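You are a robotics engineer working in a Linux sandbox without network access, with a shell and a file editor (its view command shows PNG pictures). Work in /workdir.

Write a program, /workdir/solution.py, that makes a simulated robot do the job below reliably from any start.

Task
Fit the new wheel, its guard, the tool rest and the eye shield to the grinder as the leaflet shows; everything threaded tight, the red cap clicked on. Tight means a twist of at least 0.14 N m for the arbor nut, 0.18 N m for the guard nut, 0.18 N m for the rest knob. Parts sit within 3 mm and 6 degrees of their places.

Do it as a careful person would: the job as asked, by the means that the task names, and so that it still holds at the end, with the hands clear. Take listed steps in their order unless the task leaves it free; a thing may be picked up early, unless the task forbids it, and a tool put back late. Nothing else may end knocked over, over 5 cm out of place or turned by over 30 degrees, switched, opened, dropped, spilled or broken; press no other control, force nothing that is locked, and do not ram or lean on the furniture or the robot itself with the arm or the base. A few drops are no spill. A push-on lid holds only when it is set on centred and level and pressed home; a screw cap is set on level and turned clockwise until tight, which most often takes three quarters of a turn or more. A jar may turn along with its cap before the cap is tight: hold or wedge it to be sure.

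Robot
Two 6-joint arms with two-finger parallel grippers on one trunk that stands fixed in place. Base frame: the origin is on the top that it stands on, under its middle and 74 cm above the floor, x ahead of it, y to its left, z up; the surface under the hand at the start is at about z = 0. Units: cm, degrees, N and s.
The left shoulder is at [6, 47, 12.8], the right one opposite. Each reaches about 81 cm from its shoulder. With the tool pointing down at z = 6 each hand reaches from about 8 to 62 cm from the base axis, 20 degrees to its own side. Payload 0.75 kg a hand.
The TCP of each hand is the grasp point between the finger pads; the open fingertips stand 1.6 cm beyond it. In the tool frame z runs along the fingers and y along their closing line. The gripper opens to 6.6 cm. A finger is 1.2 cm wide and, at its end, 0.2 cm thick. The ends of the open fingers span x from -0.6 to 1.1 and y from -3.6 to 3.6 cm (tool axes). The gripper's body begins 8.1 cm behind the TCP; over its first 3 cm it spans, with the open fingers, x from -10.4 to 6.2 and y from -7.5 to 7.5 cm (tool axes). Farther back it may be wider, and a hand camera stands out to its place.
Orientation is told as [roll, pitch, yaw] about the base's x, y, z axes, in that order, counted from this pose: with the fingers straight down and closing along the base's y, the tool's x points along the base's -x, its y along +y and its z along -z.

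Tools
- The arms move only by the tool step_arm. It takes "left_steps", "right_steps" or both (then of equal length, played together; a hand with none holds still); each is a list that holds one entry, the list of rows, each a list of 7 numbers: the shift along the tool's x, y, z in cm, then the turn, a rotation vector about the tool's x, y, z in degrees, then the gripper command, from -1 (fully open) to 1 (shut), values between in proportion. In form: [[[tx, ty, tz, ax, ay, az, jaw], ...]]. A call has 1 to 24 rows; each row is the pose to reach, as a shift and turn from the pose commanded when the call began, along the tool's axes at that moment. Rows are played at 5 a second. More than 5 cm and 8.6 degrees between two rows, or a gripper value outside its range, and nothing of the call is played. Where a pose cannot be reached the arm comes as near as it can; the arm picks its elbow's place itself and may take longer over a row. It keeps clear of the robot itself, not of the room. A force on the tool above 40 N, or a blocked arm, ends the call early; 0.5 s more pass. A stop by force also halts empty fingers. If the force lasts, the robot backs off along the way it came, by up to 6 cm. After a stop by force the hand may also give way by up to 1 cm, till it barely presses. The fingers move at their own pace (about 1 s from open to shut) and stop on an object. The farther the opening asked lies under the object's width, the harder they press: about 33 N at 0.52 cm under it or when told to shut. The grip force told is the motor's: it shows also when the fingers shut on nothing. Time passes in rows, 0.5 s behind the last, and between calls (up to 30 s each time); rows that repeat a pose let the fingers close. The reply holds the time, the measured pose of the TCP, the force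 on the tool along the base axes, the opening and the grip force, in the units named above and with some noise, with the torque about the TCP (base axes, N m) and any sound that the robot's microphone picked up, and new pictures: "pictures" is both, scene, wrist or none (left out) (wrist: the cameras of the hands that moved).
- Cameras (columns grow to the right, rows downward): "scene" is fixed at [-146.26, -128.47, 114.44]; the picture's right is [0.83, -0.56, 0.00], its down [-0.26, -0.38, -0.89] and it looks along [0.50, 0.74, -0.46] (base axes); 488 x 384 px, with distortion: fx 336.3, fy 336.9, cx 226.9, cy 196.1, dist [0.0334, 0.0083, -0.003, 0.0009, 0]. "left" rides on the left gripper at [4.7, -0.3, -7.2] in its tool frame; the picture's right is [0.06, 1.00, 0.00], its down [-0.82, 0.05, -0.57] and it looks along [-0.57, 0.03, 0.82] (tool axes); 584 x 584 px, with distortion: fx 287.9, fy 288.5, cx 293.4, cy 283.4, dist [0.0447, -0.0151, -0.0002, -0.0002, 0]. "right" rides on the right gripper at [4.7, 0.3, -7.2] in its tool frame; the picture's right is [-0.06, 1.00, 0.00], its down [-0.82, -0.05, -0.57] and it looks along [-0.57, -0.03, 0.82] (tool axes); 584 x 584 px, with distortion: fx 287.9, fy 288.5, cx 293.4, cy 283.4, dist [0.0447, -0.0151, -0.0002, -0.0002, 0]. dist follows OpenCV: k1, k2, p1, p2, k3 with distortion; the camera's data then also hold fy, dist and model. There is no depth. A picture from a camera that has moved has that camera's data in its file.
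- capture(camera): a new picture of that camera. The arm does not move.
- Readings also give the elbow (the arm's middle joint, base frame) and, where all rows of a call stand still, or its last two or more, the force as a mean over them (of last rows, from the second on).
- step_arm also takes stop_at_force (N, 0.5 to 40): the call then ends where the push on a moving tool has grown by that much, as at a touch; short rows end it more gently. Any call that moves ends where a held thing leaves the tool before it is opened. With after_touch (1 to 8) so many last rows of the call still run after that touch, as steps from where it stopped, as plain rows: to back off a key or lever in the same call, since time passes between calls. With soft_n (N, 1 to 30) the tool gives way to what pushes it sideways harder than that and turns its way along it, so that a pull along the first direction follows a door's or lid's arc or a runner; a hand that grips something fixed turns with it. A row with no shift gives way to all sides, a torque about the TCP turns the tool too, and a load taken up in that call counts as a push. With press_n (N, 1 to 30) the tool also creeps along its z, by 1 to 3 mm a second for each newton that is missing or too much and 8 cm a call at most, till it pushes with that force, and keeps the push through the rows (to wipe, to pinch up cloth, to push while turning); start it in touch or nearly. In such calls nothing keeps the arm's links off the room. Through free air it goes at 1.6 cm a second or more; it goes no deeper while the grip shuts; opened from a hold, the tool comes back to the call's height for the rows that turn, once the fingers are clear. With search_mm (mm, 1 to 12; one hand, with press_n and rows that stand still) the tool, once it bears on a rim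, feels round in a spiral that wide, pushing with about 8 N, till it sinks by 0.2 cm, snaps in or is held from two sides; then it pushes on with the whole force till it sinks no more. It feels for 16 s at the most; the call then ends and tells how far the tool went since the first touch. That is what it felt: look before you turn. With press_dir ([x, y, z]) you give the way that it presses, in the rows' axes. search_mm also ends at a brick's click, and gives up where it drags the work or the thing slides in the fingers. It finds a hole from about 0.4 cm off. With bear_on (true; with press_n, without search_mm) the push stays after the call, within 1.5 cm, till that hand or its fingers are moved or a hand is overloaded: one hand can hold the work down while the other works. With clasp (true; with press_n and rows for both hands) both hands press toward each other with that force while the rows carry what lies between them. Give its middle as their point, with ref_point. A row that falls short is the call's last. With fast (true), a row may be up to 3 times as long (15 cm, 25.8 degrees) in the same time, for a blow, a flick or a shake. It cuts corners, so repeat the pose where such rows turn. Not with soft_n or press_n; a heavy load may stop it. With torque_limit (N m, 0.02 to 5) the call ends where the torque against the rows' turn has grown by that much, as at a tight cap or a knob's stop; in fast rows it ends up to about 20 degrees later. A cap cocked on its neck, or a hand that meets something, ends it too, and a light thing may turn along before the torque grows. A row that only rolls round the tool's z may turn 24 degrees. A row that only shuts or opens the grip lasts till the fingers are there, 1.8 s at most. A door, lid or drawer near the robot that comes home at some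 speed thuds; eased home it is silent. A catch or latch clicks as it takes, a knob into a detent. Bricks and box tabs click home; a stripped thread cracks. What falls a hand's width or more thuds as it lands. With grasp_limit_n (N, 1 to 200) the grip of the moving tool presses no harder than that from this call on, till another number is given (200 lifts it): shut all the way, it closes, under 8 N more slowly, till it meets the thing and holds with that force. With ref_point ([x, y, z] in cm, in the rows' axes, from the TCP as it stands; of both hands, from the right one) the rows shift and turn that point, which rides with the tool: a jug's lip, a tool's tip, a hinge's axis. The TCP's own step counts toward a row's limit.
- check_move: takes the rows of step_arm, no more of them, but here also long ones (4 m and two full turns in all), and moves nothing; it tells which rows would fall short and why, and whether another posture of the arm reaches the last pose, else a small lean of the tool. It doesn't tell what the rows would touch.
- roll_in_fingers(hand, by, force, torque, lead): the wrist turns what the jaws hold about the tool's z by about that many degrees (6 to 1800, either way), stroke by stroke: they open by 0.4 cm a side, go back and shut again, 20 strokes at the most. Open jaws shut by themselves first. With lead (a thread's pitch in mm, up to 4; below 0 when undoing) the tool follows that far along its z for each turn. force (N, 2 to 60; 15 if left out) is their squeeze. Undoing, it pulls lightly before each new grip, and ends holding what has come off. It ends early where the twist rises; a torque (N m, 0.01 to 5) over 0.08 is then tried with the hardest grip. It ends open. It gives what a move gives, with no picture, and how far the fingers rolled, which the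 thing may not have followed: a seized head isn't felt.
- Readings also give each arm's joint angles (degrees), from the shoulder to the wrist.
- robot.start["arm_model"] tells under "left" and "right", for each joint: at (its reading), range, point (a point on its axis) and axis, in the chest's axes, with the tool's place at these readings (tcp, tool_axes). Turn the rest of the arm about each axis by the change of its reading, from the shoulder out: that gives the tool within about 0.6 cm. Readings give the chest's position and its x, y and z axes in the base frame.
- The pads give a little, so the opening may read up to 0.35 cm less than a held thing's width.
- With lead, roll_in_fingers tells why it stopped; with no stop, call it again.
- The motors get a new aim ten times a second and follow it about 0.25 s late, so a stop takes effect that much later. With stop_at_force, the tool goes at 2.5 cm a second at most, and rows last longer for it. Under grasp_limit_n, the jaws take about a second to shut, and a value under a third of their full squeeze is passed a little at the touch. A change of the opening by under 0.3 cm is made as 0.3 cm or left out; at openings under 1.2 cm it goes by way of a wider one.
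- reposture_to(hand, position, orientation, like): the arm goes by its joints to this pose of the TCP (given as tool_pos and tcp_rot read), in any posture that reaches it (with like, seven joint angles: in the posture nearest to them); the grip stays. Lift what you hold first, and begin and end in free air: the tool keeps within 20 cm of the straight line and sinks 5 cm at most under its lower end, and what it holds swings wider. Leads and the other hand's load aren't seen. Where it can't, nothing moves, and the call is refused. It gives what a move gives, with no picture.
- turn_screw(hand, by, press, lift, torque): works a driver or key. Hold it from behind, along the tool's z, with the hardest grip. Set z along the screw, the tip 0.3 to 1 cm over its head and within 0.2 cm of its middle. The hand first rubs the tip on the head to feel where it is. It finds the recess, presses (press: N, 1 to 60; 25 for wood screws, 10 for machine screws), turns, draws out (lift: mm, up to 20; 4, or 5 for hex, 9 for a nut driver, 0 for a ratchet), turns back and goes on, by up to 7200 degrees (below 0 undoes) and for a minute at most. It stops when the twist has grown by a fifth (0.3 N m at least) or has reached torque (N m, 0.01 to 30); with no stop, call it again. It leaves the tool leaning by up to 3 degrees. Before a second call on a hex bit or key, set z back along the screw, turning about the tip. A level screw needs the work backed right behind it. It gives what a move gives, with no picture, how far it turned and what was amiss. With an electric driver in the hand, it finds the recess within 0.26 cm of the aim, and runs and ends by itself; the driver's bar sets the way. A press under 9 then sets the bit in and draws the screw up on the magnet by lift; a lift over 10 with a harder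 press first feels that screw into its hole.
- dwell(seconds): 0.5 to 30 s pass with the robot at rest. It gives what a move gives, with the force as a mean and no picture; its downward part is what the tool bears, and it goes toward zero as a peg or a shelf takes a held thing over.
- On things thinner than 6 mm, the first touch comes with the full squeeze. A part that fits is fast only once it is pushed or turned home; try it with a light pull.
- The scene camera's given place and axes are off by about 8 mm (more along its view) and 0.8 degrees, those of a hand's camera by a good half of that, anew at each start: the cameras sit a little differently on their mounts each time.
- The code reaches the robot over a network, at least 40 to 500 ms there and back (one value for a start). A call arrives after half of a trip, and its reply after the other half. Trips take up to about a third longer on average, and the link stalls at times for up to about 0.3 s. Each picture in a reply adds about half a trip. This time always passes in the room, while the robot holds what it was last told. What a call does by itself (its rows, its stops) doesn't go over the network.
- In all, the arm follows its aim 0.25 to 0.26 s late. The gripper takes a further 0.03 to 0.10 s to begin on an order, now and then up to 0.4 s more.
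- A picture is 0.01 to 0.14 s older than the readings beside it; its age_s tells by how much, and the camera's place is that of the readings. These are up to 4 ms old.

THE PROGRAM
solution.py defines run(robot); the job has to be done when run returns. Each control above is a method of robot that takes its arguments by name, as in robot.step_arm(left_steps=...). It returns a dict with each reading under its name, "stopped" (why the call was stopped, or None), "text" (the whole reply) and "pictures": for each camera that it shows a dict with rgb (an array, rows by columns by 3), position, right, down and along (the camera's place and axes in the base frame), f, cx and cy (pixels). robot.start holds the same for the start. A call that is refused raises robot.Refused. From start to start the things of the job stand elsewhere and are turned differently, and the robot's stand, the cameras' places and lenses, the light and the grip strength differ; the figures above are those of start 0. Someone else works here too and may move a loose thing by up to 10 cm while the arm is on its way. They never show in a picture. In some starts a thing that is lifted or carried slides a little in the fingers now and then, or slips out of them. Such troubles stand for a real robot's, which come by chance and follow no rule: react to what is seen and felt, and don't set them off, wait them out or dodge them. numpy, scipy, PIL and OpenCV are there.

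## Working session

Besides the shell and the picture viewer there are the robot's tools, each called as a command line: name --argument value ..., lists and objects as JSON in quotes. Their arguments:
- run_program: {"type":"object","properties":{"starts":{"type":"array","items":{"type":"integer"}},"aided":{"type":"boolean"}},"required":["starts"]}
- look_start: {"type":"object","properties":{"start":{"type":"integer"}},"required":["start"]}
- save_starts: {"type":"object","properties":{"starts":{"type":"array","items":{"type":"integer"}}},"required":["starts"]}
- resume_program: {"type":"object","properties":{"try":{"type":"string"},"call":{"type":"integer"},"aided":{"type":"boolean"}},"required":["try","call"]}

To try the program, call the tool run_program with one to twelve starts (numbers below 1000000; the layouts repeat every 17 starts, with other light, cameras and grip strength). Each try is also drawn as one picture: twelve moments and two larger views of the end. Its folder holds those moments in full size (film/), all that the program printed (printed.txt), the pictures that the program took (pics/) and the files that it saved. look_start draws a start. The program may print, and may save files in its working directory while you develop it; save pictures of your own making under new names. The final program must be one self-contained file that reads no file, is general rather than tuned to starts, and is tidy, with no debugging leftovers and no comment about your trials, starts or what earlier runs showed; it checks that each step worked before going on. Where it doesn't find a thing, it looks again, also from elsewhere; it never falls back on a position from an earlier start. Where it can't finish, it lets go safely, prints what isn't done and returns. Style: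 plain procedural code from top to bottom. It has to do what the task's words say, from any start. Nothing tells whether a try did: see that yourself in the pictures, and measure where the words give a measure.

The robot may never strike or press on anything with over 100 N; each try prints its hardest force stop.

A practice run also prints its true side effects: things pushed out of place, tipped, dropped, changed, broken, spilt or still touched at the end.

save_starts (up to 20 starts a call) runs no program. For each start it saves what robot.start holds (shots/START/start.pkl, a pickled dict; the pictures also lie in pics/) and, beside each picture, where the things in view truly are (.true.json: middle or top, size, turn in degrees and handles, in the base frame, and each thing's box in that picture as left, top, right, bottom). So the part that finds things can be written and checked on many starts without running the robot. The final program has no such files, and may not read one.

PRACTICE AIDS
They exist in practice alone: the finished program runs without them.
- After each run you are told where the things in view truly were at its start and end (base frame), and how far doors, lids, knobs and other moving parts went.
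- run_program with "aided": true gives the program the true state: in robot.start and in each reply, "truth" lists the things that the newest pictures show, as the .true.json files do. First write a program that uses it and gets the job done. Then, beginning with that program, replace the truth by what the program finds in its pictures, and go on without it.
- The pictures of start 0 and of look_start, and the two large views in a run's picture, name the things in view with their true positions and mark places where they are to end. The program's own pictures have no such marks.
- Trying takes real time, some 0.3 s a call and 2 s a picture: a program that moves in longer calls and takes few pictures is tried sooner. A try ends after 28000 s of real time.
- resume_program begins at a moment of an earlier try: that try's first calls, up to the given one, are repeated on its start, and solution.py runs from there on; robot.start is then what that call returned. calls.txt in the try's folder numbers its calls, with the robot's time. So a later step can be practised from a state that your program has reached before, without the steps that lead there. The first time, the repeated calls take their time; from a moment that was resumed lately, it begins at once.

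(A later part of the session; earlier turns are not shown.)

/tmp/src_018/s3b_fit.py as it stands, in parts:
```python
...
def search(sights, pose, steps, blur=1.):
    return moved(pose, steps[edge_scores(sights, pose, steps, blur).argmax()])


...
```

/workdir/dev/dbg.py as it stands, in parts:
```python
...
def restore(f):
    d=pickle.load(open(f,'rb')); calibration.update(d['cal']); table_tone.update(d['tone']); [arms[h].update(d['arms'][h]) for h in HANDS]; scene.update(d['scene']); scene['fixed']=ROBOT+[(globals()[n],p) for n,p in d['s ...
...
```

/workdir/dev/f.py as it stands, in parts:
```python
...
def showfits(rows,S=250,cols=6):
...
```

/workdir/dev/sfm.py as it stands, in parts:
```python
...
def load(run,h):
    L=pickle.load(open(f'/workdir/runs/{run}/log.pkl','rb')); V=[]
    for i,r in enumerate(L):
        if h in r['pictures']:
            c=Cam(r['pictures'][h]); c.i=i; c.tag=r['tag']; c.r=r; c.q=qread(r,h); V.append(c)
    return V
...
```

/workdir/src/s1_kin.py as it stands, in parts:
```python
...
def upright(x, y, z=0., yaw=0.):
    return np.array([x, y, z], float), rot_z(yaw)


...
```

```bash
cd /workdir; cat src/s7_plan.py; cat dev/f.py dev/load.py | head -120
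```

```text
# ----------------------------------------------------------------------------- the job and how its parts are held

SHAFT = (0., 0.)
# In the leaflet's order: the kind, where it goes in the grinder's frame, its height there, and the heights at which it meets something on the way.
STEPS = [('bearing', SHAFT, 11.9, (SHAFT_TIP, 13.8)), ('guard back', SHAFT, PLATE, (STUD_TIP,)), ('collar', SHAFT, 13., (SHAFT_TIP, 13.8)),
         ('flange', SHAFT, 14., (SHAFT_TIP,)), ('bush', SHAFT, 14.8, (SHAFT_TIP,)), ('wheel', SHAFT, 14.8, (SHAFT_TIP, 16.4)),
         ('flange', SHAFT, 16.4, (SHAFT_TIP,)), ('arbor nut', SHAFT, 17.2, (SHAFT_TIP,)), *[('sleeve', stud, 12.9, (STUD_TIP,)) for stud in STUDS],
         ('hood', SHAFT, 12.9, (STUD_TIP, 13.9)), *[('guard nut', stud, 17.7, (STUD_TIP,)) for stud in STUDS],
         ('tool rest', REST_SCREW, PLATE, (14.1, 13.5)), ('knob', REST_SCREW, 13.3, (14.1,)), ('spark guard', POST, PLATE, (POST_TIP, 18.2)),
         ('eye shield', POST, 13.4, (POST_TIP, 18.2)), ('cap', POST, 18.2, (POST_TIP,))]
# Parts that go over more than one pin, with their holes; threaded parts, with their pitch and the twist asked for (N m).
HOLES = {'guard back': STUDS, 'hood': STUDS, 'tool rest': [(0., 0.), (0., 2.4)]}
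THREADS = {'arbor nut': (.18, .14), 'guard nut': (.1, .18), 'knob': (.1, .18)}
# A grip: its middle, the direction of the faces gripped (None: any), their distance, how low the fingers go on the upright part, and what speaks against it.
GRIPS = {'bearing': [((0., 0., .55), None, 3.5, .3, 0.)], 'guard back': [((0., 0., 1.), None, 4.75, .42, 0.)], 'collar': [((0., 0., .5), None, 2.5, .2, 0.)],
         'flange': [((0., 0., .33), None, 4.4, .05, 0.)], 'bush': [((0., 0., .75), None, 2.5, .45, 0.)], 'wheel': [((0., 3.7, 1.5), 0., 5.1, .95, 0.)],
         'arbor nut': [((0., 0., .6), None, 3., .25, 0.)], 'sleeve': [((0., 0., 3.2), None, 1.3, 2.8, 0.)], 'hood': [((0., 0., 5.5), None, 4.4, 4.95, 0.)],
         'guard nut': [((0., 0., 1.1), None, 2.58, .38, 0.)], 'tool rest': [((.7, 3.985, 3.7), 0., .47, 3.4, 0.)],
         'knob': [((0., 0., 1.85), 45., 2.75, 1.2, 0.), ((0., 0., 1.85), None, 2.75, 1.2, 2.)], 'spark guard': [((1.75, -1.75, 3.), -45., .28, 2.5, 0.)],
         'eye shield': [((.15, 0., 3.5), 0., 1.7, 3.3, 0.), ((0., .15, 3.5), 90., 1.7, 3.3, 0.), ((-2.1, -1.76, 3.5), 40., .3, 3., 1.5)],
         'cap': [((0., 0., .7), None, 1.7, .3, 0.)], 'block': [((0., 0., 2.3), None, 4.4, 1.8, 0.)]}
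TILTS, FINE_TILTS = (0., 10., 20., 30., 40., 50., -10., -20., -30.), np.arange(-40., 51., 5.)
TURN_STEP, BACK_OFF, EASE, THREAD_GAP = 12., 6., .25, .55
grasp_lists, failed_picks = {}, []


def seat_of(step):
    return compose(scene['grinder'], upright(*step[1], step[2]))


def stands_of(kind, pose):
    """The turns of a part about its own axis in which it looks the same."""
    repeats = LOOKS[kind][1]
    return [(pose[0], pose[1] @ rot_z(turn)) for turn in np.arange(0., 360., 360. / repeats if repeats else TURN_STEP)]


def grasp_pose(middle, lowest, azimuth, tilt):
    """The tool's pose in the part's frame. Leaning fingers grip nearer to their lower corner."""
    axes, toward_corner = tool_axes(azimuth, tilt), .28 * np.clip(tilt / 25, -1, 1)
    height = lowest + (.52 - abs(toward_corner)) * abs(math.sin(math.radians(tilt)))
    return np.array([*middle[:2], height]) - axes @ (FINGERTIP + (toward_corner, 0., 0.)), axes


def spares_part(kind, pose, width):
    """Whether the open hand, at a pose in the part's frame, stays clear of the part."""
    balls = hand_balls(min(OPEN, width + 1.))
    balls[:, 3] *= balls[:, 2] < 0
    return clearance(balls, [shifted(pose, 40 * UP)], [(SHAPES[kind], upright(0., 0., 40.))])[0] > -.03


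def grasps_of(kind, cramped=False):
    """The ways to hold an upright part; for a cramped place more of them, with less room to spare."""
    if (kind, cramped) not in grasp_lists:
        grasps, repeats = grasp_lists.setdefault((kind, cramped), []), LOOKS[kind][1]
        for middle, direction, width, lowest, drawback in GRIPS[kind]:
            any_side = np.arange(0., 360. / repeats, TURN_STEP) if repeats else np.arange(0., TURN_STEP, 4. if cramped else TURN_STEP)
            for azimuth in any_side if direction is None else (direction, direction + 180.):
                for tilt in FINE_TILTS if cramped else TILTS:
                    pose, cost = grasp_pose(middle, lowest, azimuth, tilt), (max(0., abs(tilt) - 10) / 22) ** 2 + .5 * (tilt < 0) + drawback
                    if spares_part(kind, pose, width):
                        grasps.append({'pose': pose, 'width': width, 'tilt': tilt, 'cost': cost, 'leeway': .3 * cramped})
    return grasp_lists[kind, cramped]


def backed(pose, by):
    return shifted(pose, -by * pose[1][:, 2])


def pick_path(tool):
    return [tool, tool, backed(tool, 1.), backed(tool, 2.5), backed(tool, BACK_OFF)]


def lift_path(kind, grasp, tool, obstacles):
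    """The way up for the tool with a part: straight if there is room, else back along the fingers, else None."""
    hold = invert(grasp['pose'])
    lifted = shifted(tool, (2.2 if kind == 'sleeve' and compose(tool, hold)[0][2] > .9 else .8) * UP)
    for way, balls in ((UP, hand_balls(grasp['width'], 3)), (-tool[1][:, 2], np.zeros((0, 4)))):
        path = [lifted, shifted(lifted, 2. * way), shifted(lifted, (BACK_OFF - 1.) * way)]
        if clearance(np.vstack([part_balls(kind, hold), balls]), path[1:], obstacles).min() > .1:
            return path
    return None


def place_path(tool, rise):
    return [shifted(tool, height * UP) for height in (0., .7, .7 + rise / 3, 2 * rise / 3, rise)] + [backed(tool, 2.), backed(tool, BACK_OFF)]


def rated(hand, stands, grasps, path_of, gaps, obstacles, carried=None):
    """For each grasp the best of the part's poses: (cost, that pose, opening)."""
    best = [(math.inf, None, None)] * len(grasps)
    for width in {grasp['width'] for grasp in grasps}:
        options = []
        for index, grasp in enumerate(grasps):
            for stand in stands if grasp['width'] == width else ():
                path = path_of(compose(stand, grasp['pose']))
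                cost = strain(hand, path[0])
                cost = cost if cost == math.inf else max(cost, *(strain(hand, tool) for tool in path[3:]))
                if cost < math.inf:
                    cost += sum(4. for side, tool in failed_picks if side == hand and norm(pose_error(tool, path[0]) / (3., 3., 3., 25., 25., 25.)) < 1)
                    options.append((index, stand, path, cost))
        for gap in gaps if options else ():
            opening = min(OPEN, width + 2 * gap)
            rooms = clearance(hand_balls(opening), [tool for option in options for tool in option[2]], obstacles).reshape(len(options), -1) + grasps[0]['leeway']
            for (index, stand, path, cost), crowded in zip(options, crowding(np.where(rooms[:, 0] > -.12, rooms[:, 1:].min(1), 0.))):
                cost = cost + crowded + 3 * (gaps[0] - gap)
                if (cost < best[index][0] and forearm_room(hand, [inverse(hand, path[0])], obstacles)[0] > 3.9
                        and (carried is None or lift_path(carried, grasps[index], path[0], obstacles))):
                    best[index] = cost, stand, opening
    return best


def picks(hand, kind, stands, grasps, obstacles):
    return rated(hand, stands, grasps, pick_path, (.9, .45), obstacles, kind)


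def release_pose(step):
    """Where the part is let go: at its seat, or as far down as the fingers can follow it."""
    return shifted(seat_of(step), {'bearing': .4, 'collar': .5, 'wheel': 1.}.get(step[0], 0.) * UP)


def about(centre, tool, angle, drop=0.):
    """The tool's pose turned about an upright pin, and lowered."""
    return centre + rot_z(angle) @ (tool[0] - centre) - drop * UP, rot_z(angle) @ tool[1]


def swing(hand, centre, tool, opening, obstacles):
    """The angles, anticlockwise and clockwise, up to which the tool can be turned about a pin."""
    angles = np.arange(-168., 169., 6.)
    tools = [about(centre, tool, angle) for angle in angles]
    free = (np.array([strain(hand, pose) for pose in tools]) < 3.5) & (clearance(hand_balls(opening), tools, obstacles) > -.05)
    ends = [6. * np.argmin(np.r_[side, False]) for side in (free[angles > 0], free[angles < 0][::-1])]
    return min(ends[0], max(84., 168. - ends[1])), -min(ends[1], max(84., 168. - ends[0]))


def placings(hand, step, grasps, obstacles):
    """For each grasp its best turn at the grinder. A nut is set on turned back, so that its first stroke is a long one."""
    kind, rise = step[0], max(step[3][0] + 2., 19.6) - release_pose(step)[0][2]
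    gap = THREAD_GAP if kind in THREADS else EASE
    found = rated(hand, stands_of(kind, release_pose(step)), grasps, lambda tool: place_path(tool, rise), (gap,), obstacles)
    for index, (cost, stand, opening) in enumerate(found):
        if kind in THREADS and cost < math.inf:
            tool = compose(stand, grasps[index]['pose'])
            first, last = swing(hand, stand[0], tool, opening, obstacles)
            back = max(angle for angle in np.arange(0., .7 * first + 1., 6.) if angle == 0 or strain(hand, about(stand[0], tool, angle, -rise - 1.)) < 3.)
            found[index] = cost + 250 / (first - last + 5) - 1.4, (stand[0], rot_z(back) @ stand[1]), opening
    return found


def cheapest(moves):
    return min([*moves, {'cost': math.inf}], key=lambda move: move['cost'])


def best_move(hand, part, grasps, gives, obstacles):
    """The cheapest way for a hand to take a part with one of the grasps, each of which has its way to give it away."""
    options = sorted(((grasp, give) for grasp, give in zip(grasps, gives) if give[0] < math.inf), key=lambda option: option[0]['cost'] + option[1][0])
    takes = picks(hand, part['kind'], stands_of(part['kind'], part['pose']), [grasp for grasp, _ in options], obstacles)
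    moves = [{'cost': grasp['cost'] + take[0] + give[0], 'hand': hand, 'part': part, 'grasp': grasp, 'stand': take[1], 'opening': take[2], 'to': give[1]}
             for (grasp, give), take in zip(options, takes)]
    return cheapest(moves)


def free_spots(kind, obstacles):
    """Places between the arms where a part of the kind can be set down; the roomiest and handiest first."""
    radius = np.linalg.norm(SHAPES[kind]['edges'][:, :2], axis=1).max()
    spots = level_grid((12., -36.), (47., 37.), 2., 0.).reshape(-1, 3).astype(float)
    rings = np.vstack([np.c_[circle(reach)[::2], np.full(len(circle(reach)[::2]), height)] for reach in (.1, radius / 2, radius, radius + 3.) for height in (.5, 4., 11.)])
    room = distance_to(obstacles, spots[:, None] + rings).min(1)
    spots, chosen = spots[room > .3][np.argsort((np.linalg.norm(spots - (24., 0., 0.), axis=1) / 25 - room)[room > .3])], []
    for spot in spots:
        if len(chosen) < 6 and all(norm(spot - before) > 9 for before in chosen):
            chosen.append(spot)
    return chosen


def plan_move(step, parts):
    """The next move toward a step: straight to the grinder if one grasp serves, else to a better place on the table."""
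    kind, grasps = step[0], grasps_of(step[0])
    gives = {hand: placings(hand, step, grasps, things()) for hand in HANDS}
    best = cheapest(best_move(hand, part, grasps, gives[hand], things(part)) for hand in HANDS for part in parts)
    for cramped, part in ((cramped, part) for cramped in (False, True) for part in parts):
        if best['cost'] < (math.inf if cramped else 5.):
            break
        obstacles, usable = things(part), {}
        for hand in HANDS:
            ways = grasps_of(kind, cramped)
            costs = np.array([way['cost'] + take[0] for way, take in zip(ways, picks(hand, kind, stands_of(kind, part['pose']), ways, obstacles))])
            usable[hand] = [ways[index] for index in np.argsort(costs)[:12] if costs[index] < math.inf]
        for spot in free_spots(kind, obstacles) if any(usable.values()) else ():
            for yaw in np.arange(0., 360., 120. if len(grasps) > 100 else 30.) if 0 < LOOKS[kind][1] < 4 else (0.,):
                there = {'kind': kind, 'pose': upright(*spot, yaw)}
                onward = 2.5 + min(best_move(hand, there, grasps, gives[hand], obstacles)['cost'] for hand in HANDS)
                for hand in HANDS if onward < best['cost'] else ():
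                    move = best_move(hand, part, usable[hand], picks(hand, kind, stands_of(kind, there['pose']), usable[hand], obstacles), obstacles)
                    if move['cost'] + onward < best['cost']:
                        best = dict(move, cost=move['cost'] + onward, staged=True)
            if best['cost'] < 6.:
                return best
    return best
exec(open('/workdir/dev/load.py').read())
def showfits(rows,S=250,cols=6):
    ims=[]
    for V,kind,pose,label in rows:
        c=pose[0]+pose[1]@weight_centre(SHAPES[kind]); rad=np.linalg.norm(SHAPES[kind]['edges'][:,:3]-weight_centre(SHAPES[kind]),axis=1).max()
        for v in V:
            px=project(v,c[None])[0].astype(int); r=int(rad*288/norm(c-v['pose'][0])*1.3+4)
            im=cv2.resize(zoom(v,(px[0]-r,px[1]-r,px[0]+r,px[1]+r),S/(2*r),.6,0,[(project(v,visible_edges(v,[(SHAPES[kind],pose)],(),2.)[0]),(0,0,255))]),(S,S))[::-1,::-1].copy(); cv2.putText(im,label,(4,14),0,.45,(255,255,255),1); ims.append(im)
    while len(ims)%cols and len(ims)>cols: ims.append(ims[0]*0)
    cv2.imwrite('/tmp/m.png',np.vstack([np.hstack(ims[i:i+cols]) for i in range(0,len(ims),cols)]))
import sys,glob,pickle,time
sys.path.insert(0,'/workdir/dev')
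for _f in sorted(glob.glob('/workdir/src/[st]*.py')): exec(compile(open(_f).read(),_f,'exec'))
np.set_printoptions(precision=2,suppress=True,linewidth=200)
from data import log as loadlog, runof
from mont import mont
TRUTH=pickle.load(open('/workdir/dev/truth.pkl','rb'))
def views_of(L,tags=None):
    V=[]; last=None
    for i,r in enumerate(L):
        if 'left_joint angles' in r: last=r
        for h in HANDS:
            if h in r['pictures'] and (tags is None or r['tag'] in tags):
                v=make_view(h,read_joints(last,h),float(last[h+'_gripper_width']),r['pictures'][h]); v['tag']=r['tag']; v['i']=i; V.append(v)
    return V
def bgr(v): return v['rgb'][...,::-1].copy()
def usecal(s): calibration.update(pickle.load(open(f'/workdir/dev/cal{s}.pkl','rb')))
def zoom(v,box,k,gamma=.6,grid=20,draw=None):
    im=bgr(v) if isinstance(v,dict) else v
    x0,y0,x1,y1=[int(b) for b in box]
    im=cv2.warpAffine(im,np.float32([[k,0,-x0*k+(k-1)/2],[0,k,-y0*k+(k-1)/2]]),(int((x1-x0)*k),int((y1-y0)*k)),flags=cv2.INTER_CUBIC)
    im=(255*(im/255.)**gamma).astype(np.uint8)
    f=lambda p:(np.asarray(p,float)-[x0,y0])*k+(k-1)/2
    if grid:
        for x in range(-(-x0//grid)*grid,x1,grid):
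            for y in range(-(-y0//grid)*grid,y1,grid): cv2.circle(im,tuple(int(round(c)) for c in f((x,y))),1,(0,255,0),-1)
            cv2.putText(im,str(x),(int(f((x,0))[0])-12,10),0,.35,(0,255,0),1)
        for y in range(-(-y0//grid)*grid,y1,grid): cv2.putText(im,str(y),(0,int(f((0,y))[1])+4),0,.35,(0,255,0),1)
    for pts,col in draw or []:
        for p in f(np.reshape(pts,(-1,2))):
            if 0<=p[0]<im.shape[1]-1 and 0<=p[1]<im.shape[0]-1: cv2.circle(im,(int(p[0]*16),int(p[1]*16)),10,col,-1,cv2.LINE_AA,4)
    return im
def tri(obs):
    A=np.zeros((3,3)); b=np.zeros(3)
    for v,uv in obs:
        d=v['pose'][1]@local_rays(v,[uv])[0]; d/=norm(d); P=np.eye(3)-np.outer(d,d); A+=P; b+=P@v['pose'][0]
    X=np.linalg.solve(A,b); return X,np.array([norm(project(v,X)-uv) for v,uv in obs]).round(1)
def overlay(v,things,box=None,k=2,others=(),gamma=.7,grid=0,spacing=3,size=None):
    p,t=visible_edges(v,things,others,spacing); px=project(v,p)
    if box is None:
        if not len(px): px=np.array([[292.,292]])
        c=(px.min(0)+px.max(0))/2; r=(px.max(0)-px.min(0)).max()/2*1.15+6; box=(c[0]-r,c[1]-r,c[0]+r,c[1]+r)
    if size: k=size/(int(box[2])-int(box[0]))
    im=zoom(v,box,k,gamma,grid,[(px,(0,255,0))])
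    return im
def parfit(build,p0,views,free=None,viewspread=None,iters=(3,2,1.5,1.5,1.5),sd=.15,others=()):
    """build(p)->things; fits dict p (keys in free) with optional per-view camera corrections"""
    p=dict(p0); keys=list(free or p)
    def allpts(p): 
        T=build(p); return np.vstack([o+m['edges'][:,:3]@R.T for m,(o,R) in T]),T
    from scipy.spatial import cKDTree
    for reach in iters:
        P,T=allpts(p); D=[]
        for k in keys:
            for e in (1e-5,-1e-5,1e-7):
                Q,_=allpts({**p,k:p[k]+e})
                if Q.shape==P.shape: D.append((Q-P)/e); break
            else: D.append(np.zeros_like(P)); print('topology',k)
        D=np.stack(D,-1); tree=cKDTree(P); n=len(keys); N=n+6*len(views); rows=[]
        for i,v in enumerate(views):
            pts,tg=visible_edges(v,T,others,2.5)
            if not len(pts): continue
            px,nr=edge_normals(v,pts,tg); S=np.einsum('ni,nik->nk',nr,pixel_slopes(v,pts,v['pose'][0])); J=np.zeros((len(pts),N))
            J[:,:n]=np.einsum('ni,nik->nk',S[:,:3],D[tree.query(pts)[1]]); J[:,n+6*i:n+6*i+6]=-S
            rows.append((J,*edge_peaks(v,px,nr,reach+1)))
        J,O,W=[np.vstack(c) for c in zip(*rows)]
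        pri=np.r_[[sd*(20 if k.startswith(('yaw','a_')) else 1) for k in keys],np.tile(viewspread if viewspread is not None else [1e-4]*6,len(views))]
        so=np.r_[np.zeros(n),np.concatenate([pose_error(v['pose'],v.setdefault('pose0',v['pose'])) for v in views])]; x=np.zeros(N)
        for blur in np.maximum(np.array([.6,.6,.45,.45,.35,.35])*reach,.6):
            m=O-(J@x)[:,None]; sh=W*np.exp(-.5*(m/blur)**2); ag=sh.max(1).mean(); sh/=sh.sum(1,keepdims=True)+.25
            A=J.T@(J*sh.sum(1)[:,None])/(2*blur)**2+np.diag(1/pri**2); x+=np.linalg.solve(A,J.T@(sh*m).sum(1)/(2*blur)**2-(so+x)/pri**2)
        for i,k in enumerate(keys): p[k]+=x[i]
        for i,v in enumerate(views): v['pose']=moved(v['pose'],x[n+6*i:n+6*i+6])
    s=np.sqrt(np.diag(np.linalg.inv(A)))
    print('agree',round(ag,3),' '.join(f'{k}={p[k]:.2f}'+(f'(?{s[i]:.2f})' if s[i]>.04 and not k.startswith(('yaw','a_')) else '') for i,k in enumerate(keys)))
    return p
NAME={'guard back':'guard back','shaft collar':'collar','wheel flange':'flange','wheel bush':'bush','new grinding wheel':'wheel','guard sleeve':'sleeve','guard hood':'hood','tool rest':'tool rest','spark guard':'spark guard','eye shield':'eye shield','arbor nut':'arbor nut','guard nut':'guard nut','peg board':'peg board','post cap':'cap','rest knob':'knob','motor bearing':'bearing','wheel block':'block'}
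def true_parts(T):
    out=[]
    for t in T:
        n=NAME.get(t['name'])
        if n:
            m=SHAPES[n]; R=rot_z(t['yaw']+90); c=(m['low']+m['high'])/2
            out.append((n,(np.array([*(np.array(t['centre'])-R@c)[:2],t['foot_top_z'][0]]),R)))
    return out
import os
ALIGN=pickle.load(open('/workdir/dev/align.pkl','rb')) if os.path.exists('/workdir/dev/align.pkl') else {}
GP=pickle.load(open('/workdir/dev/gp.pkl','rb')); LP=pickle.load(open('/workdir/dev/lp.pkl','rb'))
def aligned(s): return [(n,compose(ALIGN[s],p)) for n,p in true_parts(TRUTH[s])]
import json
def restore(f):
    d=pickle.load(open(f,'rb')); calibration.update(d['cal']); table_tone.update(d['tone']); arms.update(d['arms']); scene.update(d['scene']); scene['fixed']=ROBOT+[(globals()[n],p) for n,p in d['scene']['fixed']]
def picview(run,name,reply):
    j=json.load(open(f'/workdir/runs/{run}/pics/{name}.json')); j['rgb']=cv2.imread(f'/workdir/runs/{run}/pics/{name}.png')[...,::-1].copy(); h=name.split('_')[1]
    return make_view(h,read_joints(reply,h),float(reply[h+'_gripper_width']),j)
def say(*a): print(*a)
def keepviews(*a,**k): pass
def shots(*a,**k): pass
def truth(*a): return ''
def forces(*a): return ''
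LADDER=False; CALLS=[]
def pp(pose,rel=None):
    if rel is not None: return f'{pose[0]-rel[0]} rot {vec_of(pose[1]@rel[1].T).round(1)}'
    return f'{pose[0]} l{lean_of(pose):.1f} y{yaw_of(pose):.0f}'
def searched(*a): pass
```

```bash
cd /workdir; cat > /tmp/sec.py <<'E'
import sys,re
run,s=sys.argv[1],sys.argv[2]; pats=sys.argv[3:]
L=open(f'/workdir/runs/{run}_start{s}/out.txt').read().split('\n')
secs=[];cur=[]
for l in L:
    cur.append(l)
    if '#### result' in l: secs.append(cur); cur=[]
for c in secs:
    if any(re.search(p,c[-1]) for p in pats):
        i=[k for k,l in enumerate(c) if 'LOST' in l]
        print('--',s)
        for l in c[i[0] if i else 0:]:
            if ' close ' in l or ' near ' in l: continue
            l=re.sub(r' +',' ',l).replace("'","").replace('[ ','[')
            print(l[:230])
E
for s in 0 1 2 3 4 5 6 8 9 10 11; do python3 /tmp/sec.py 019 $s ' 0 notfound'; done
```

```text
-- 0
63 LOST right [24.04 -24.74 7.1 ] l54.8 y14
65 ! step_arm {heard: thud, thud, thud}
67 search guard nut [24.04 -24.74 7.1 ] 3 [] true [27.8, -22.1] z0.0 y156 t0
67 #### result guard nut 0 notfound 
-- 3
290 LOST left [15.97 -7.39 5.14] l47.9 y-156
298 search bush [15.97 -7.39 5.14] 3 [(0.77, [20.19 -7.01 -0. ] l0.0 y-0), (0.41, [20.35 -6.2 1.17] l97.8 y-8), (0.4, [20.28 -6.17 1.17] l95.7 y-3)] true [20.5, -7.1] z0.0 y-32 t180
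302 search bush [20.19 -7.01 0.75] 3 [(0.16, [20.2 -6.04 1.06] l88.8 y-4), (0.13, [19.38 -6.52 1.12] l94.8 y57), (0.04, [19.37 -7.31 0.93] l92.0 y113)] true [20.5, -7.1] z0.0 y-32 t180
302 #### result bush 0 notfound 
-- 5
232 LOST right [21.82 -5.83 6.48] l76.9 y52
234 ! step_arm {heard: thud, thud, thud}
237 search arbor nut [21.82 -5.83 6.48] 3 [(0.37, [35.12 -10.55 -0. ] l0.0 y-0), (0.33, [36.63 -14.37 0. ] l0.0 y-0), (0.25, [37.08 -12.36 -0. ] l0.0 y0)] true 
240 search arbor nut [35.12 -10.55 0.6 ] 3 [(0.28, [41.04 -7.08 0. ] l0.0 y0), (0.16, [39.59 -7.9 1.34] l96.0 y-67), (0.14, [37.01 -9.8 0. ] l0.0 y-0)] true 
240 #### result arbor nut 0 notfound 
-- 5
325 LOST right [43.53 -28.72 7.62] l47.1 y21
331 search knob [43.53 -28.72 7.62] 3 [(0.55, [33.55 -23.37 -0. ] l0.0 y7), (0.53, [33.64 -23.58 2.52] l165.9 y-175), (0.47, [33.69 -23.61 2.6 ] l168.9 y178)] true [33.2, -23.5] z-0.9 y54 t90
334 search knob [33.55 -23.37 1.35] 3 [(0.44, [33.7 -23.12 0. ] l0.0 y7), (0.29, [33.88 -23.6 2.29] l171.9 y161), (0.24, [33.96 -23.6 -0.2 ] l14.7 y-14)] true [33.2, -23.5] z-0.9 y54 t90
334 #### result knob 0 notfound 
-- 6
24 LOST right [10.15 -11.76 8.39] l58.4 y27
30 search sleeve [10.15 -11.76 8.39] 3 [(0.57, [18.58 -9.65 0.63] l90.8 y-72), (0.57, [14.23 -10.75 0.54] l87.9 y92), (0.57, [18.6 -9.68 0.65] l91.5 y-67)] true [16.2, -10.0] z-0.2 y104 t90
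35 search sleeve [16.4 -10.21 0.6 ] 3 [(0.43, [14.18 -10.6 0.63] l89.7 y102), (0.43, [18.55 -9.52 0.65] l90.5 y-74), (0.43, [14.38 -10.63 0.35] l89.1 y96)] true [16.2, -10.0] z-0.2 y104 t90
35 #### result sleeve 0 notfound 
-- 6
108 LOST right [9.07 -20.32 6.48] l53.4 y19
114 search bush [9.07 -20.32 6.48] 3 [(0.64, [14.1 -12.67 1.31] l93.1 y114), (0.63, [14.1 -12.66 1.3 ] l93.3 y113), (0.6, [14.11 -12.67 1.29] l93.0 y114)] true [14.5, -12.3] z-0.3 y110 t90
119 search bush [14.8 -12.38 1.27] 3 [(0.33, [14.02 -12.61 1.28] l90.3 y108), (0.32, [14.03 -12.61 1.28] l90.2 y108), (0.31, [14.02 -12.61 1.28] l90.2 y108)] true [14.5, -12.3] z-0.3 y110 t90
119 #### result bush 0 notfound 
-- 6
159 LOST left [28.04 42.13 9.58] l12.7 y-12
163 search wheel [28.04 42.13 9.58] 3 [(0.26, [27.75 42.7 3. ] l0.0 y0)] true [27.8, 42.7] z-0.7 y-101 t17
163 #### result wheel 0 notfound 
-- 8
172 LOST left [24.47 13.76 7.42] l76.8 y-58
177 search bearing [24.47 13.76 7.42] 3 [(0.2, [26.36 29.77 0. ] l0.0 y-0), (0.19, [26.47 29.42 -0. ] l0.0 y0)] true 
177 #### result bearing 0 notfound 
-- 8
305 LOST right [16.93 -18.4 5.29] l58.3 y21
311 search bush [16.93 -18.4 5.29] 3 [(0.67, [21.74 -16.27 -0. ] l0.0 y0), (0.44, [22.2 -16.49 1.11] l81.9 y-115), (0.41, [21.09 -15.93 1. ] l85.6 y59)] true 
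314 search bush [21.74 -16.27 0.75] 3 [(0.25, [21.69 -16.31 -0. ] l0.0 y0), (0.19, [22.02 -16.28 1.13] l90.5 y-75), (0.19, [21.62 -16.6 1.24] l94.0 y-158)] true 
314 #### result bush 0 notfound 
-- 9
102 LOST left [20.74 31.36 6.72] l55.9 y63
107 search eye shield [20.74 31.36 6.72] 3 [(0.72, [21.49 31.22 -0. ] l0.0 y50), (0.62, [21.45 31.27 4.87] l178.3 y130), (0.48, [21.47 31.24 -0. ] l0.0 y44)] true [22.1, 28.3] z0.0 y-40 t0
111 search eye shield [21.46 29.42 2.45] 3 [(0.23, [20.26 38.25 5.09] l179.6 y129), (0.23, [20.26 38.25 5.09] l179.6 y129)] true [20.8, 35.5] z0.0 y-41 t0
111 #### result eye shield 0 notfound 
-- 9
362 LOST left [23.29 49. 7.92] l50.6 y138
367 search bearing [23.29 49. 7.92] 3 [(0.39, [19.8 37.04 1.82] l94.1 y-104), (0.19, [19.91 35.62 -0. ] l0.0 y-0), (0.15, [19.01 36.68 1.89] l92.6 y-34)] true [17.1, 49.4] z-0.8 y-4 t99
371 search bearing [20.34 36.9 1.78] 3 [(0.34, [20.58 36.3 1.76] l90.0 y9), (0.31, [19.57 32.06 1.78] l90.6 y-127), (0.3, [21.14 36.86 1.78] l89.8 y81)] true [17.1, 49.4] z-0.8 y-4 t99
371 #### result bearing 0 notfound 
-- 11
51 #### guard nut 656
59 search guard nut [13.25 -8.84 -0. ] 3 [(0.75, [18.8 -0.37 0. ] l0.0 y-0), (0.56, [18.44 0.3 0.17] l32.2 y151), (0.55, [18.39 0.21 0.18] l31.1 y164)] true [18.6, -0.3] z0.0 y-77 t0
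63 search guard nut [18.8 -0.37 1.05] 3 [(0.45, [19.75 -0.47 0.57] l44.3 y17), (0.45, [19.52 -0.83 0.54] l42.0 y-21), (0.45, [19.75 -0.42 0.56] l43.1 y33)] true [18.6, -0.3] z0.0 y-77 t0
63 #### result guard nut 0 notfound 
-- 11
181 LOST right [4.83 -21.36 5.99] l49.3 y41
187 search bush [4.83 -21.36 5.99] 3 [(0.7, [0.82 -23.63 -0. ] l0.0 y0), (0.44, [0.29 -23.58 1.06] l83.4 y88), (0.41, [1.46 -24.03 1.04] l90.3 y-127)] true [0.5, -23.4] z0.0 y-86 t180
192 search bush [0.82 -23.63 0.75] 3 [(0.15, [0.81 -23.64 -0. ] l0.0 y-0), (0.14, [0.83 -23.63 1.2 ] l96.3 y-78), (0.13, [0.91 -23.62 1.28] l98.7 y-77)] true [0.5, -23.4] z0.0 y-86 t180
192 #### result bush 0 notfound 
```

```bash
cd /workdir; cat > /tmp/sh.py <<'E'
exec(open('/workdir/dev/f.py').read())
rows=[]
for a in sys.argv[2:]:
    run,n=a.split(':'); n,*m=n.split('@')
    d=pickle.load(open(f'runs/{run}/search{int(n):03d}.pkl','rb')); restore(f'runs/{run}/scene{int(n):03d}.pkl')
    pose=d['found'][0][1] if not m and d['found'] else upright(*[float(x) for x in m[0].split(',')])
    V=d['views']; V=(V+V+V)[:3]
    rows.append((V,d['kind'],pose,a[9:]+(' %.2f'%d['found'][0][0] if d['found'] else '')))
showfits(rows,int(sys.argv[1]))
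E
python3 /tmp/sh.py 230 019_start3:298 019_start3:302@20.19,-7.01 019_start8:311 019_start8:314 019_start11:187 019_start11:192 019_start6:114 019_start6:119 019_start11:59 019_start11:63@18.8,-.37
```

```text
(no output)
```

View /tmp/m.png

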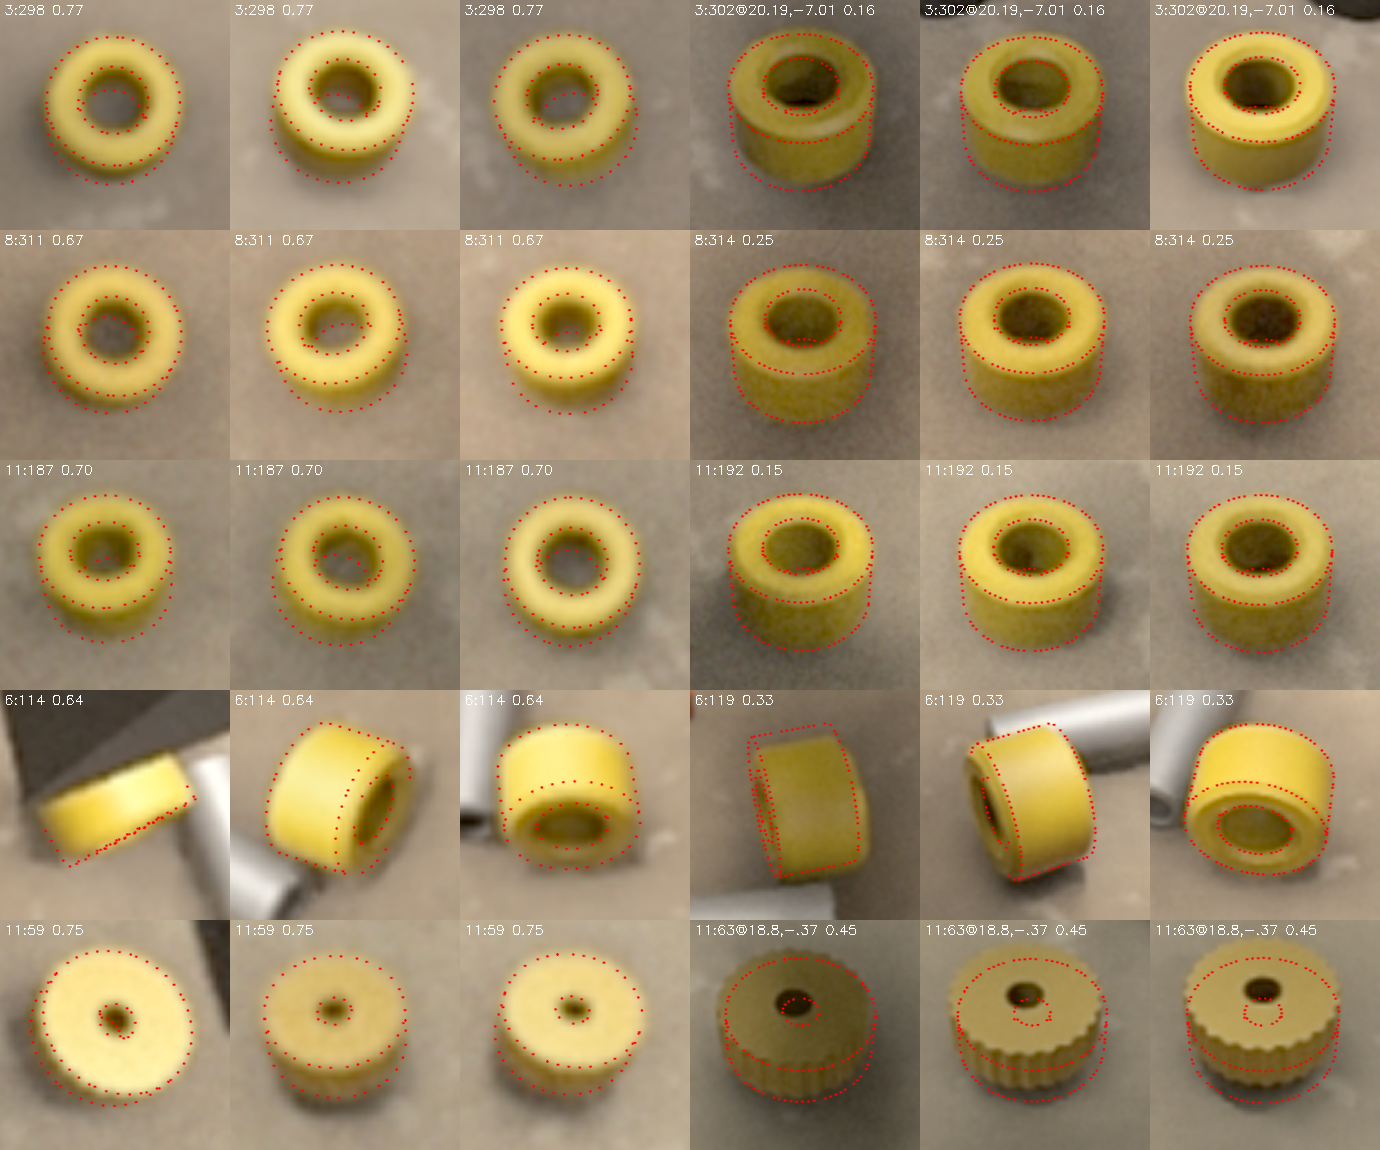

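```bash
cd /workdir; sed -i 's/print(l\[:230\])/l=re.sub(r"(\\(0\\.\\d+, \\[[^)]*\\)), \\((0\\.\\d+), \\[[^\\]]*\\] (l[\\d.]+)[^)]*\\), \\([^)]*\\)",r"\\1 \\2 \\3",l); print(l[:170])/' /tmp/sec.py; for s in 0 1 2 3 4 6 8 9 10 11; do python3 /tmp/sec.py 019 $s ' [1-9] notfound' noplan; done
```

```text
-- 0
269 LOST right [34.33 -20.39 7.69] l55.6 y-20
273 search cap [34.33 -20.39 7.69] 3 [(0.86, [37. -13.44 1.42] l176.2 y-0) 0.73 l10.7] true [37.7, -13.6] z0.0 y109 t180
277 search cap [37.03 -13.42 0.79] 3 [(0.83, [37.02 -13.45 1.37] l177.3 y-0) 0.71 l9.0] true [37.7, -13.6] z0.0 y109 t180
277 ===== cap 18.8 right -43(0)>50 [37.02 -13.45 1.37] l177.3 y-0 to [24.31 -32.54 0.85] l90.0 y-150
284 picked F [3.5 4.6 -4.1] T [0.09 0.07 0.16] w 1.61 g 33.7 [-0.13 0. -0.16] rot [-0. -0.2 -0.2]
287 put [-0.01 -0. -0.04] F [-1.8 -3.2 12.2] T [-0.05 0.02 0.01] w 1.61 g 32.9
292 search cap [24.3 -32.55 0. ] 3 [(0.53, [23.38 -31.62 0.83] l86.5 y27) 0.51 l137.5] true [24.5, -32.3] z-0.2 y30 t90
297 search cap [23.7 -32.16 0.87] 3 [(0.32, [24.06 -32.77 0.78] l92.1 y-148) 0.3 l82.8] true [24.5, -32.3] z-0.2 y30 t90
297 #### result cap 1 notfound 
-- 1
133 LOST right [14.97 -4.81 9.85] l57.2 y87
141 search eye shield [14.97 -4.81 9.85] 3 [(0.6, [7.74 -7.44 1.25] l93.0 y160) 0.6 l93.3] true [11.3, -6.4] z-3.3 y-22 t90
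146 search eye shield [10.32 -5.85 0.92] 3 [(0.49, [7.66 -7.37 1.13] l90.2 y157) 0.49 l90.3] true [11.3, -6.4] z-3.3 y-22 t90
146 #### result eye shield 0 noplan
-- 2
120 LOST right [21.64 -1.3 11.35] l58.9 y97
126 search spark guard [21.64 -1.3 11.35] 3 [(0.72, [25.81 4.82 1.37] l92.1 y157) 0.7 l92.3] true [26.1, 7.0] z-1.5 y163 t93
130 search spark guard [25.07 6.15 0.9 ] 3 [(0.7, [25.69 4.83 1.41] l93.7 y156) 0.69 l93.9] true [26.1, 7.0] z-1.5 y163 t93
130 #### result spark guard 0 noplan
-- 2
301 LOST left [45.37 6.74 8.77] l76.0 y-40
306 search arbor nut [45.37 6.74 8.77] 3 [(0.72, [58.16 8.7 1.54] l90.7 y147) 0.7 l91.0] true [58.3, 8.1] z-0.5 y-36 t90
311 search arbor nut [57.83 8.2 1.54] 3 [(0.68, [57.42 7.7 1.55] l90.2 y-36) 0.68 l90.3] true [58.3, 8.1] z-0.5 y-36 t90
311 #### result arbor nut 0 noplan
-- 3
136 LOST left [17.51 1.9 6.64] l50.1 y29
142 search cap [17.51 1.9 6.64] 3 [(0.87, [16.27 -4.56 1.52] l178.3 y-0) 0.67 l8.6] true 
149 search cap [16.25 -4.57 0.89] 3 [(0.7, [16.26 -4.58 1.48] l178.8 y0) 0.51 l96.6] true 
149 ===== cap 15.1 left -36(1)>50 [16.26 -4.58 1.48] l178.8 y0 to [30.48 26.4 0.96] l95.0 y132
159 picked F [0.2 -0.1 -4.3] T [-0.1 -0.04 0.08] w 1.58 g 23.3 [-0.04 -0. 0.13] rot [-0.6 -0.3 0.1]
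163 put [-0.06 0.02 -0.17] F [1. -0.7 3.2] T [0.05 0.09 -0.06] w 1.57 g 23.1
167 search cap [30.42 26.42 0. ] 3 [(0.67, [29.46 25.76 0.8 ] l90.6 y130) 0.53 l0.0] true [30.2, 26.1] z-0.2 y-50 t90
170 search cap [29.94 26.17 0.8 ] 3 [(0.37, [29.57 25.76 0.69] l84.2 y125) 0.36 l84.1] true [30.2, 26.1] z-0.2 y-50 t90
170 #### result cap 1 notfound 
-- 4
233 LOST right [34.81 -17.4 8.66] l48.5 y-69
237 search cap [34.81 -17.4 8.66] 3 [(0.83, [40.8 -12.41 1.48] l176.3 y-0) 0.67 l80.8] true 
241 search cap [40.84 -12.42 0.85] 3 [(0.84, [40.78 -12.42 1.43] l177.7 y-0) 0.58 l8.7] true 
241 ===== cap 19.2 right 22(0)>-40 [40.78 -12.42 1.43] l177.7 y-0 to [12.27 13.53 1.37] l120.0 y-152
248 search cap [40.42 -12.83 1.43] 3 [(0.87, [40.8 -12.42 1.46] l179.1 y0) 0.74 l8.4] true 
251 search cap [40.79 -12.41 0.83] 3 [(0.86, [40.79 -12.41 1.41] l177.8 y-0) 0.6 l8.2] true 
251 ===== cap 19.9 right 22(0)>-40 [40.79 -12.41 1.41] l177.8 y-0 to [12.27 13.53 1.37] l120.0 y-146
260 picked F [0. -0.6 -4.8] T [0.15 -0.08 -0.06] w 1.54 g 32.8 [0.13 0. 0.1 ] rot [-0.4 0.1 0.2]
264 put [-0.08 -0.08 -0.04] F [-0.4 -5.5 4.1] T [-0.08 0.03 0.1 ] w 1.54 g 33.5
270 search cap [12.19 13.45 0. ] 3 [(0.69, [11.82 13.81 0.81] l91.5 y26) 0.66 l94.7] true 
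274 search cap [12.07 13.24 0.79] 3 [(0.44, [11.83 13.68 0.62] l83.2 y20) 0.42 l83.5] true 
274 #### result cap 2 notfound 
-- 4
284 LOST left [12.18 22.97 6.5 ] l47.2 y-116
288 search eye shield [12.18 22.97 6.5 ] 3 [(0.63, [15.65 23.95 1.3 ] l93.4 y-94) 0.63 l92.3] true [13.6, 27.2] z-3.6 y83 t90
292 search eye shield [13.42 26.01 1.01] 3 [(0.49, [10.86 24.47 1.21] l89.9 y-97) 0.47 l90.0] true [13.6, 27.2] z-3.6 y83 t90
292 ===== eye shield 5.4 left 30(-42)>-50 [10.86 24.47 1.21] l89.9 y-97 to [13.91 -5.87 0.66] l10.0 y60
301 picked F [-0.8 0.9 -4.3] T [-0.19 -0.11 -0.02] w 1.65 g 33.2 [0.05 0. 0.18] rot [0.4 -0.2 -0.2]
307 put [-0. -0.07 0.27] F [-3.4 4.9 4.1] T [-0.16 -0.1 0.05] w 1.65 g 33.2
313 search eye shield [13.92 -5.98 0. ] 3 [(0.71, [13.79 -6.49 4.75] l178.2 y141) 0.66 l0.0] true [14.2, -9.5] z0.0 y-30 t0
318 search eye shield [14.19 -8.33 2.35] 3 [(0.53, [13.83 -6.73 4.92] l179.5 y141) 0.46 l0.0] true [14.2, -9.5] z0.0 y-30 t0
318 ===== eye shield 15.0 left -35(0)>55 [13.83 -6.73 4.92] l179.5 y141 to [16.44 -6.58 4.66] l90.0 y-30
327 picked F [-0.6 0.3 -4.5] T [-0.15 -0.07 0.1 ] w 1.65 g 32.8 [-0.15 0. 0.06] rot [0.1 -0.2 -0. ]
332 put [0.09 -0.23 0.63] F [1.7 1.5 9.2] T [0.3 0.27 -0.14] w 1.65 g 33.1
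338 search eye shield [16.47 -6.8 0. ] 3 [(0.7, [13.84 -10.99 1.1 ] l90.7 y-29) 0.69 l90.9] true [12.4, -7.4] z-3.6 y150 t90
345 search eye shield [13.5 -7.98 0.79] 3 [(0.55, [13.9 -11.1 1.08] l90.0 y-29) 0.55 l90.1] true [12.4, -7.4] z-3.6 y150 t90
345 #### result eye shield 2 noplan
-- 6
171 LOST left [7.09 7.76 7.46] l58.5 y-81
177 search flange [7.09 7.76 7.46] 3 [(0.67, [5.78 3.96 -0. ] l0.0 y0) 0.4 l103.7] true [5.6, 4.1] z0.0 y-153 t0
182 search flange [5.78 3.96 0.34] 3 [(0.54, [5.67 3.92 0.39] l179.4 y0), (0.36, [5.72 4.26 -0. ] l0.0 y-0)] true [5.6, 4.1] z0.0 y-153 t0
182 #### result flange 0 noplan
-- 8
189 LOST right [52.02 -9.01 8.8 ] l48.9 y135
195 search cap [52.02 -9.01 8.8 ] 3 [(0.76, [54.52 3.45 0.77] l93.2 y-22) 0.7 l88.1] true [53.5, 3.4] z-0.2 y-27 t90
199 search cap [54.24 2.89 0.74] 2 [(0.54, [53.9 2.21 0.7 ] l86.3 y150) 0.51 l86.1] true [53.5, 3.4] z-0.2 y-27 t90
199 #### result cap 0 noplan
-- 9
175 LOST right [12.42 -30.08 6.16] l57.7 y-88
181 search spark guard [12.42 -30.08 6.16] 3 [(0.61, [12.17 -31.62 1.32] l90.5 y-159) 0.6 l90.5] true [13.1, -33.8] z-1.5 y-156 t92
187 search spark guard [11.44 -32.96 0.89] 3 [(0.58, [12.1 -31.66 1.32] l90.9 y-159) 0.57 l90.9] true [13.1, -33.8] z-1.5 y-156 t92
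187 ===== spark guard 5.6 right 4(-25)>60 [12.1 -31.66 1.32] l90.9 y-159 to [39.35 -35.42 1.46] l35.0 y100
195 ! step_arm stopped in row 5 (right hand): the held thing left the tool; the commanded pose is now the measured one
195 LOST right [11.91 -31.75 3.54] l90.6 y-157
201 search spark guard [11.91 -31.75 3.54] 3 [(0.62, [11.55 -31.93 1.34] l91.0 y-159) 0.62 l91.1] true [12.5, -34.1] z-1.5 y-155 t92
207 search spark guard [10.84 -33.28 0.9 ] 3 [(0.56, [11.47 -31.99 1.3 ] l90.9 y-159) 0.56 l90.8] true [12.5, -34.1] z-1.5 y-155 t92
207 ===== spark guard 5.5 right 9(-26)>60 [11.47 -31.99 1.3 ] l90.9 y-159 to [39.35 -35.44 1.64] l40.0 y100
215 ! step_arm stopped in row 5 (right hand): the held thing left the tool; the commanded pose is now the measured one
215 LOST right [11.33 -32.02 3.39] l91.0 y-157
221 search spark guard [11.33 -32.02 3.39] 3 [(0.65, [10.84 -32.36 1.31] l90.9 y-159) 0.64 l90.7] true [11.8, -34.6] z-1.5 y-155 t92
227 search spark guard [10.13 -33.71 0.88] 3 [(0.58, [10.79 -32.39 1.29] l91.5 y-160) 0.57 l91.4] true [11.8, -34.6] z-1.5 y-155 t92
227 ===== spark guard 5.8 right 8(-26)>60 [10.79 -32.39 1.29] l91.5 y-160 to [39.35 -35.44 1.64] l40.0 y100
235 ! step_arm stopped in row 5 (right hand): the held thing left the tool; the commanded pose is now the measured one
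235 LOST right [10.75 -32.43 3.43] l91.1 y-158
241 search spark guard [10.75 -32.43 3.43] 3 [(0.31, [10.63 -33.68 1.47] l123.2 y-156) 0.31 l84.5] true [11.2, -34.9] z-1.5 y-155 t92
245 search spark guard [9.45 -34.75 1.47] 3 [(0.27, [9.71 -32.58 1.19] l117.5 y-105) 0.22 l134.9] true [11.2, -34.9] z-1.5 y-155 t92
245 #### result spark guard 3 notfound 
-- 10
161 LOST left [12.45 32.1 9.46] l51.9 y-14
167 search eye shield [12.45 32.1 9.46] 3 [(0.65, [18.24 33.61 1.22] l93.0 y-57) 0.65 l92.7] true [14.5, 35.0] z-3.6 y121 t90
172 search eye shield [15.23 33.92 0.94] 3 [(0.54, [14.05 31.16 1.25] l90.9 y-58) 0.54 l90.8] true [14.5, 35.0] z-3.6 y121 t90
172 #### result eye shield 0 noplan
-- 11
71 LOST left [-0.7 15.78 10.28] l75.4 y-40
77 search eye shield [-0.7 15.78 10.28] 3 [(0.69, [2.07 13.52 1.6 ] l91.4 y102) 0.68 l91.5] true [4.7, 11.1] z-3.3 y-79 t90
82 search eye shield [4.81 12.22 1.32] 3 [(0.58, [2.04 13.49 1.62] l92.1 y102) 0.58 l92.1] true [4.7, 11.1] z-3.3 y-79 t90
82 ===== eye shield 3.1 left -33(-33)>55 [2.04 13.49 1.62] l92.1 y102 to [13.75 17.15 0.11] l5.0 y-70
87 ! step_arm stopped in row 5 (left hand): the force on the tool passed its limit at 40 N (the readings are from after the stop); the commanded pose is now the measured 
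90 ! step_arm stopped in row 1 (left hand): the force on the tool passed its limit at 40 N (the readings are from after the stop); the commanded pose is now the measured 
96 search eye shield [1.98 13.41 1.62] 3 [(0.68, [1.97 13.17 1.64] l93.1 y103) 0.67 l92.7] true [4.6, 10.7] z-3.3 y-79 t90
101 search eye shield [4.71 11.88 1.31] 3 [(0.6, [1.96 13.15 1.62] l92.0 y102) 0.59 l92.0] true [4.6, 10.7] z-3.3 y-79 t90
101 ===== eye shield 5.2 left -8(33)>-60 [1.96 13.15 1.62] l92.0 y102 to [14.45 16.6 2.77] l40.0 y-90
111 picked F [1.7 -0.7 -5.6] T [-0.16 0.1 -0.11] w 1.68 g 23.0 [0.03 0. 0.06] rot [0.3 0.2 -0.1]
115 put [0.03 -0.15 0.29] F [3.4 -2.2 11.1] T [0.53 0.23 -0.34] w 1.68 g 22.9
120 search eye shield [14.47 16.47 0. ] 3 [(0.64, [9.92 15.98 1.82] l96.0 y-54) 0.64 l96.0] true [10.3, 19.6] z-3.3 y120 t90
123 search eye shield [11.13 18.72 1.29] 3 [(0.47, [14.3 18.27 1.24] l85.2 y-64) 0.46 l85.2] true [10.3, 19.6] z-3.3 y120 t90
123 ===== eye shield 2.8 left 14(31)>-55 [14.3 18.27 1.24] l85.2 y-64 to [13.74 16.6 0.92] l15.0 y-90
132 picked F [0. 0.6 -4.8] T [-0.2 0. 0.02] w 1.68 g 23.1 [-0.01 0. 0.03] rot [0.1 -0. 0.1]
135 put [0.02 -0.11 0.32] F [2.6 -2.1 10.1] T [0.5 0.4 -0.21] w 1.74 g 22.8
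140 search eye shield [13.74 16.51 0. ] 3 [(0.74, [13.56 16.95 0. ] l0.0 y-93) 0.73 l0.0] true [11.5, 19.4] z0.0 y176 t0
143 search eye shield [12.49 18.41 2.45] 3 [(0.44, [13.51 16.91 0. ] l0.0 y-93) 0.36 l179.4] true [11.5, 19.4] z0.0 y176 t0
143 #### result eye shield 3 notfound 
```

```bash
cd /workdir; python3 /tmp/sh.py 320 019_start0:297 019_start3:170 019_start4:292 019_start4:318 019_start10:172 019_start11:143 019_start9:187 019_start6:35
```

```text
(no output)
```

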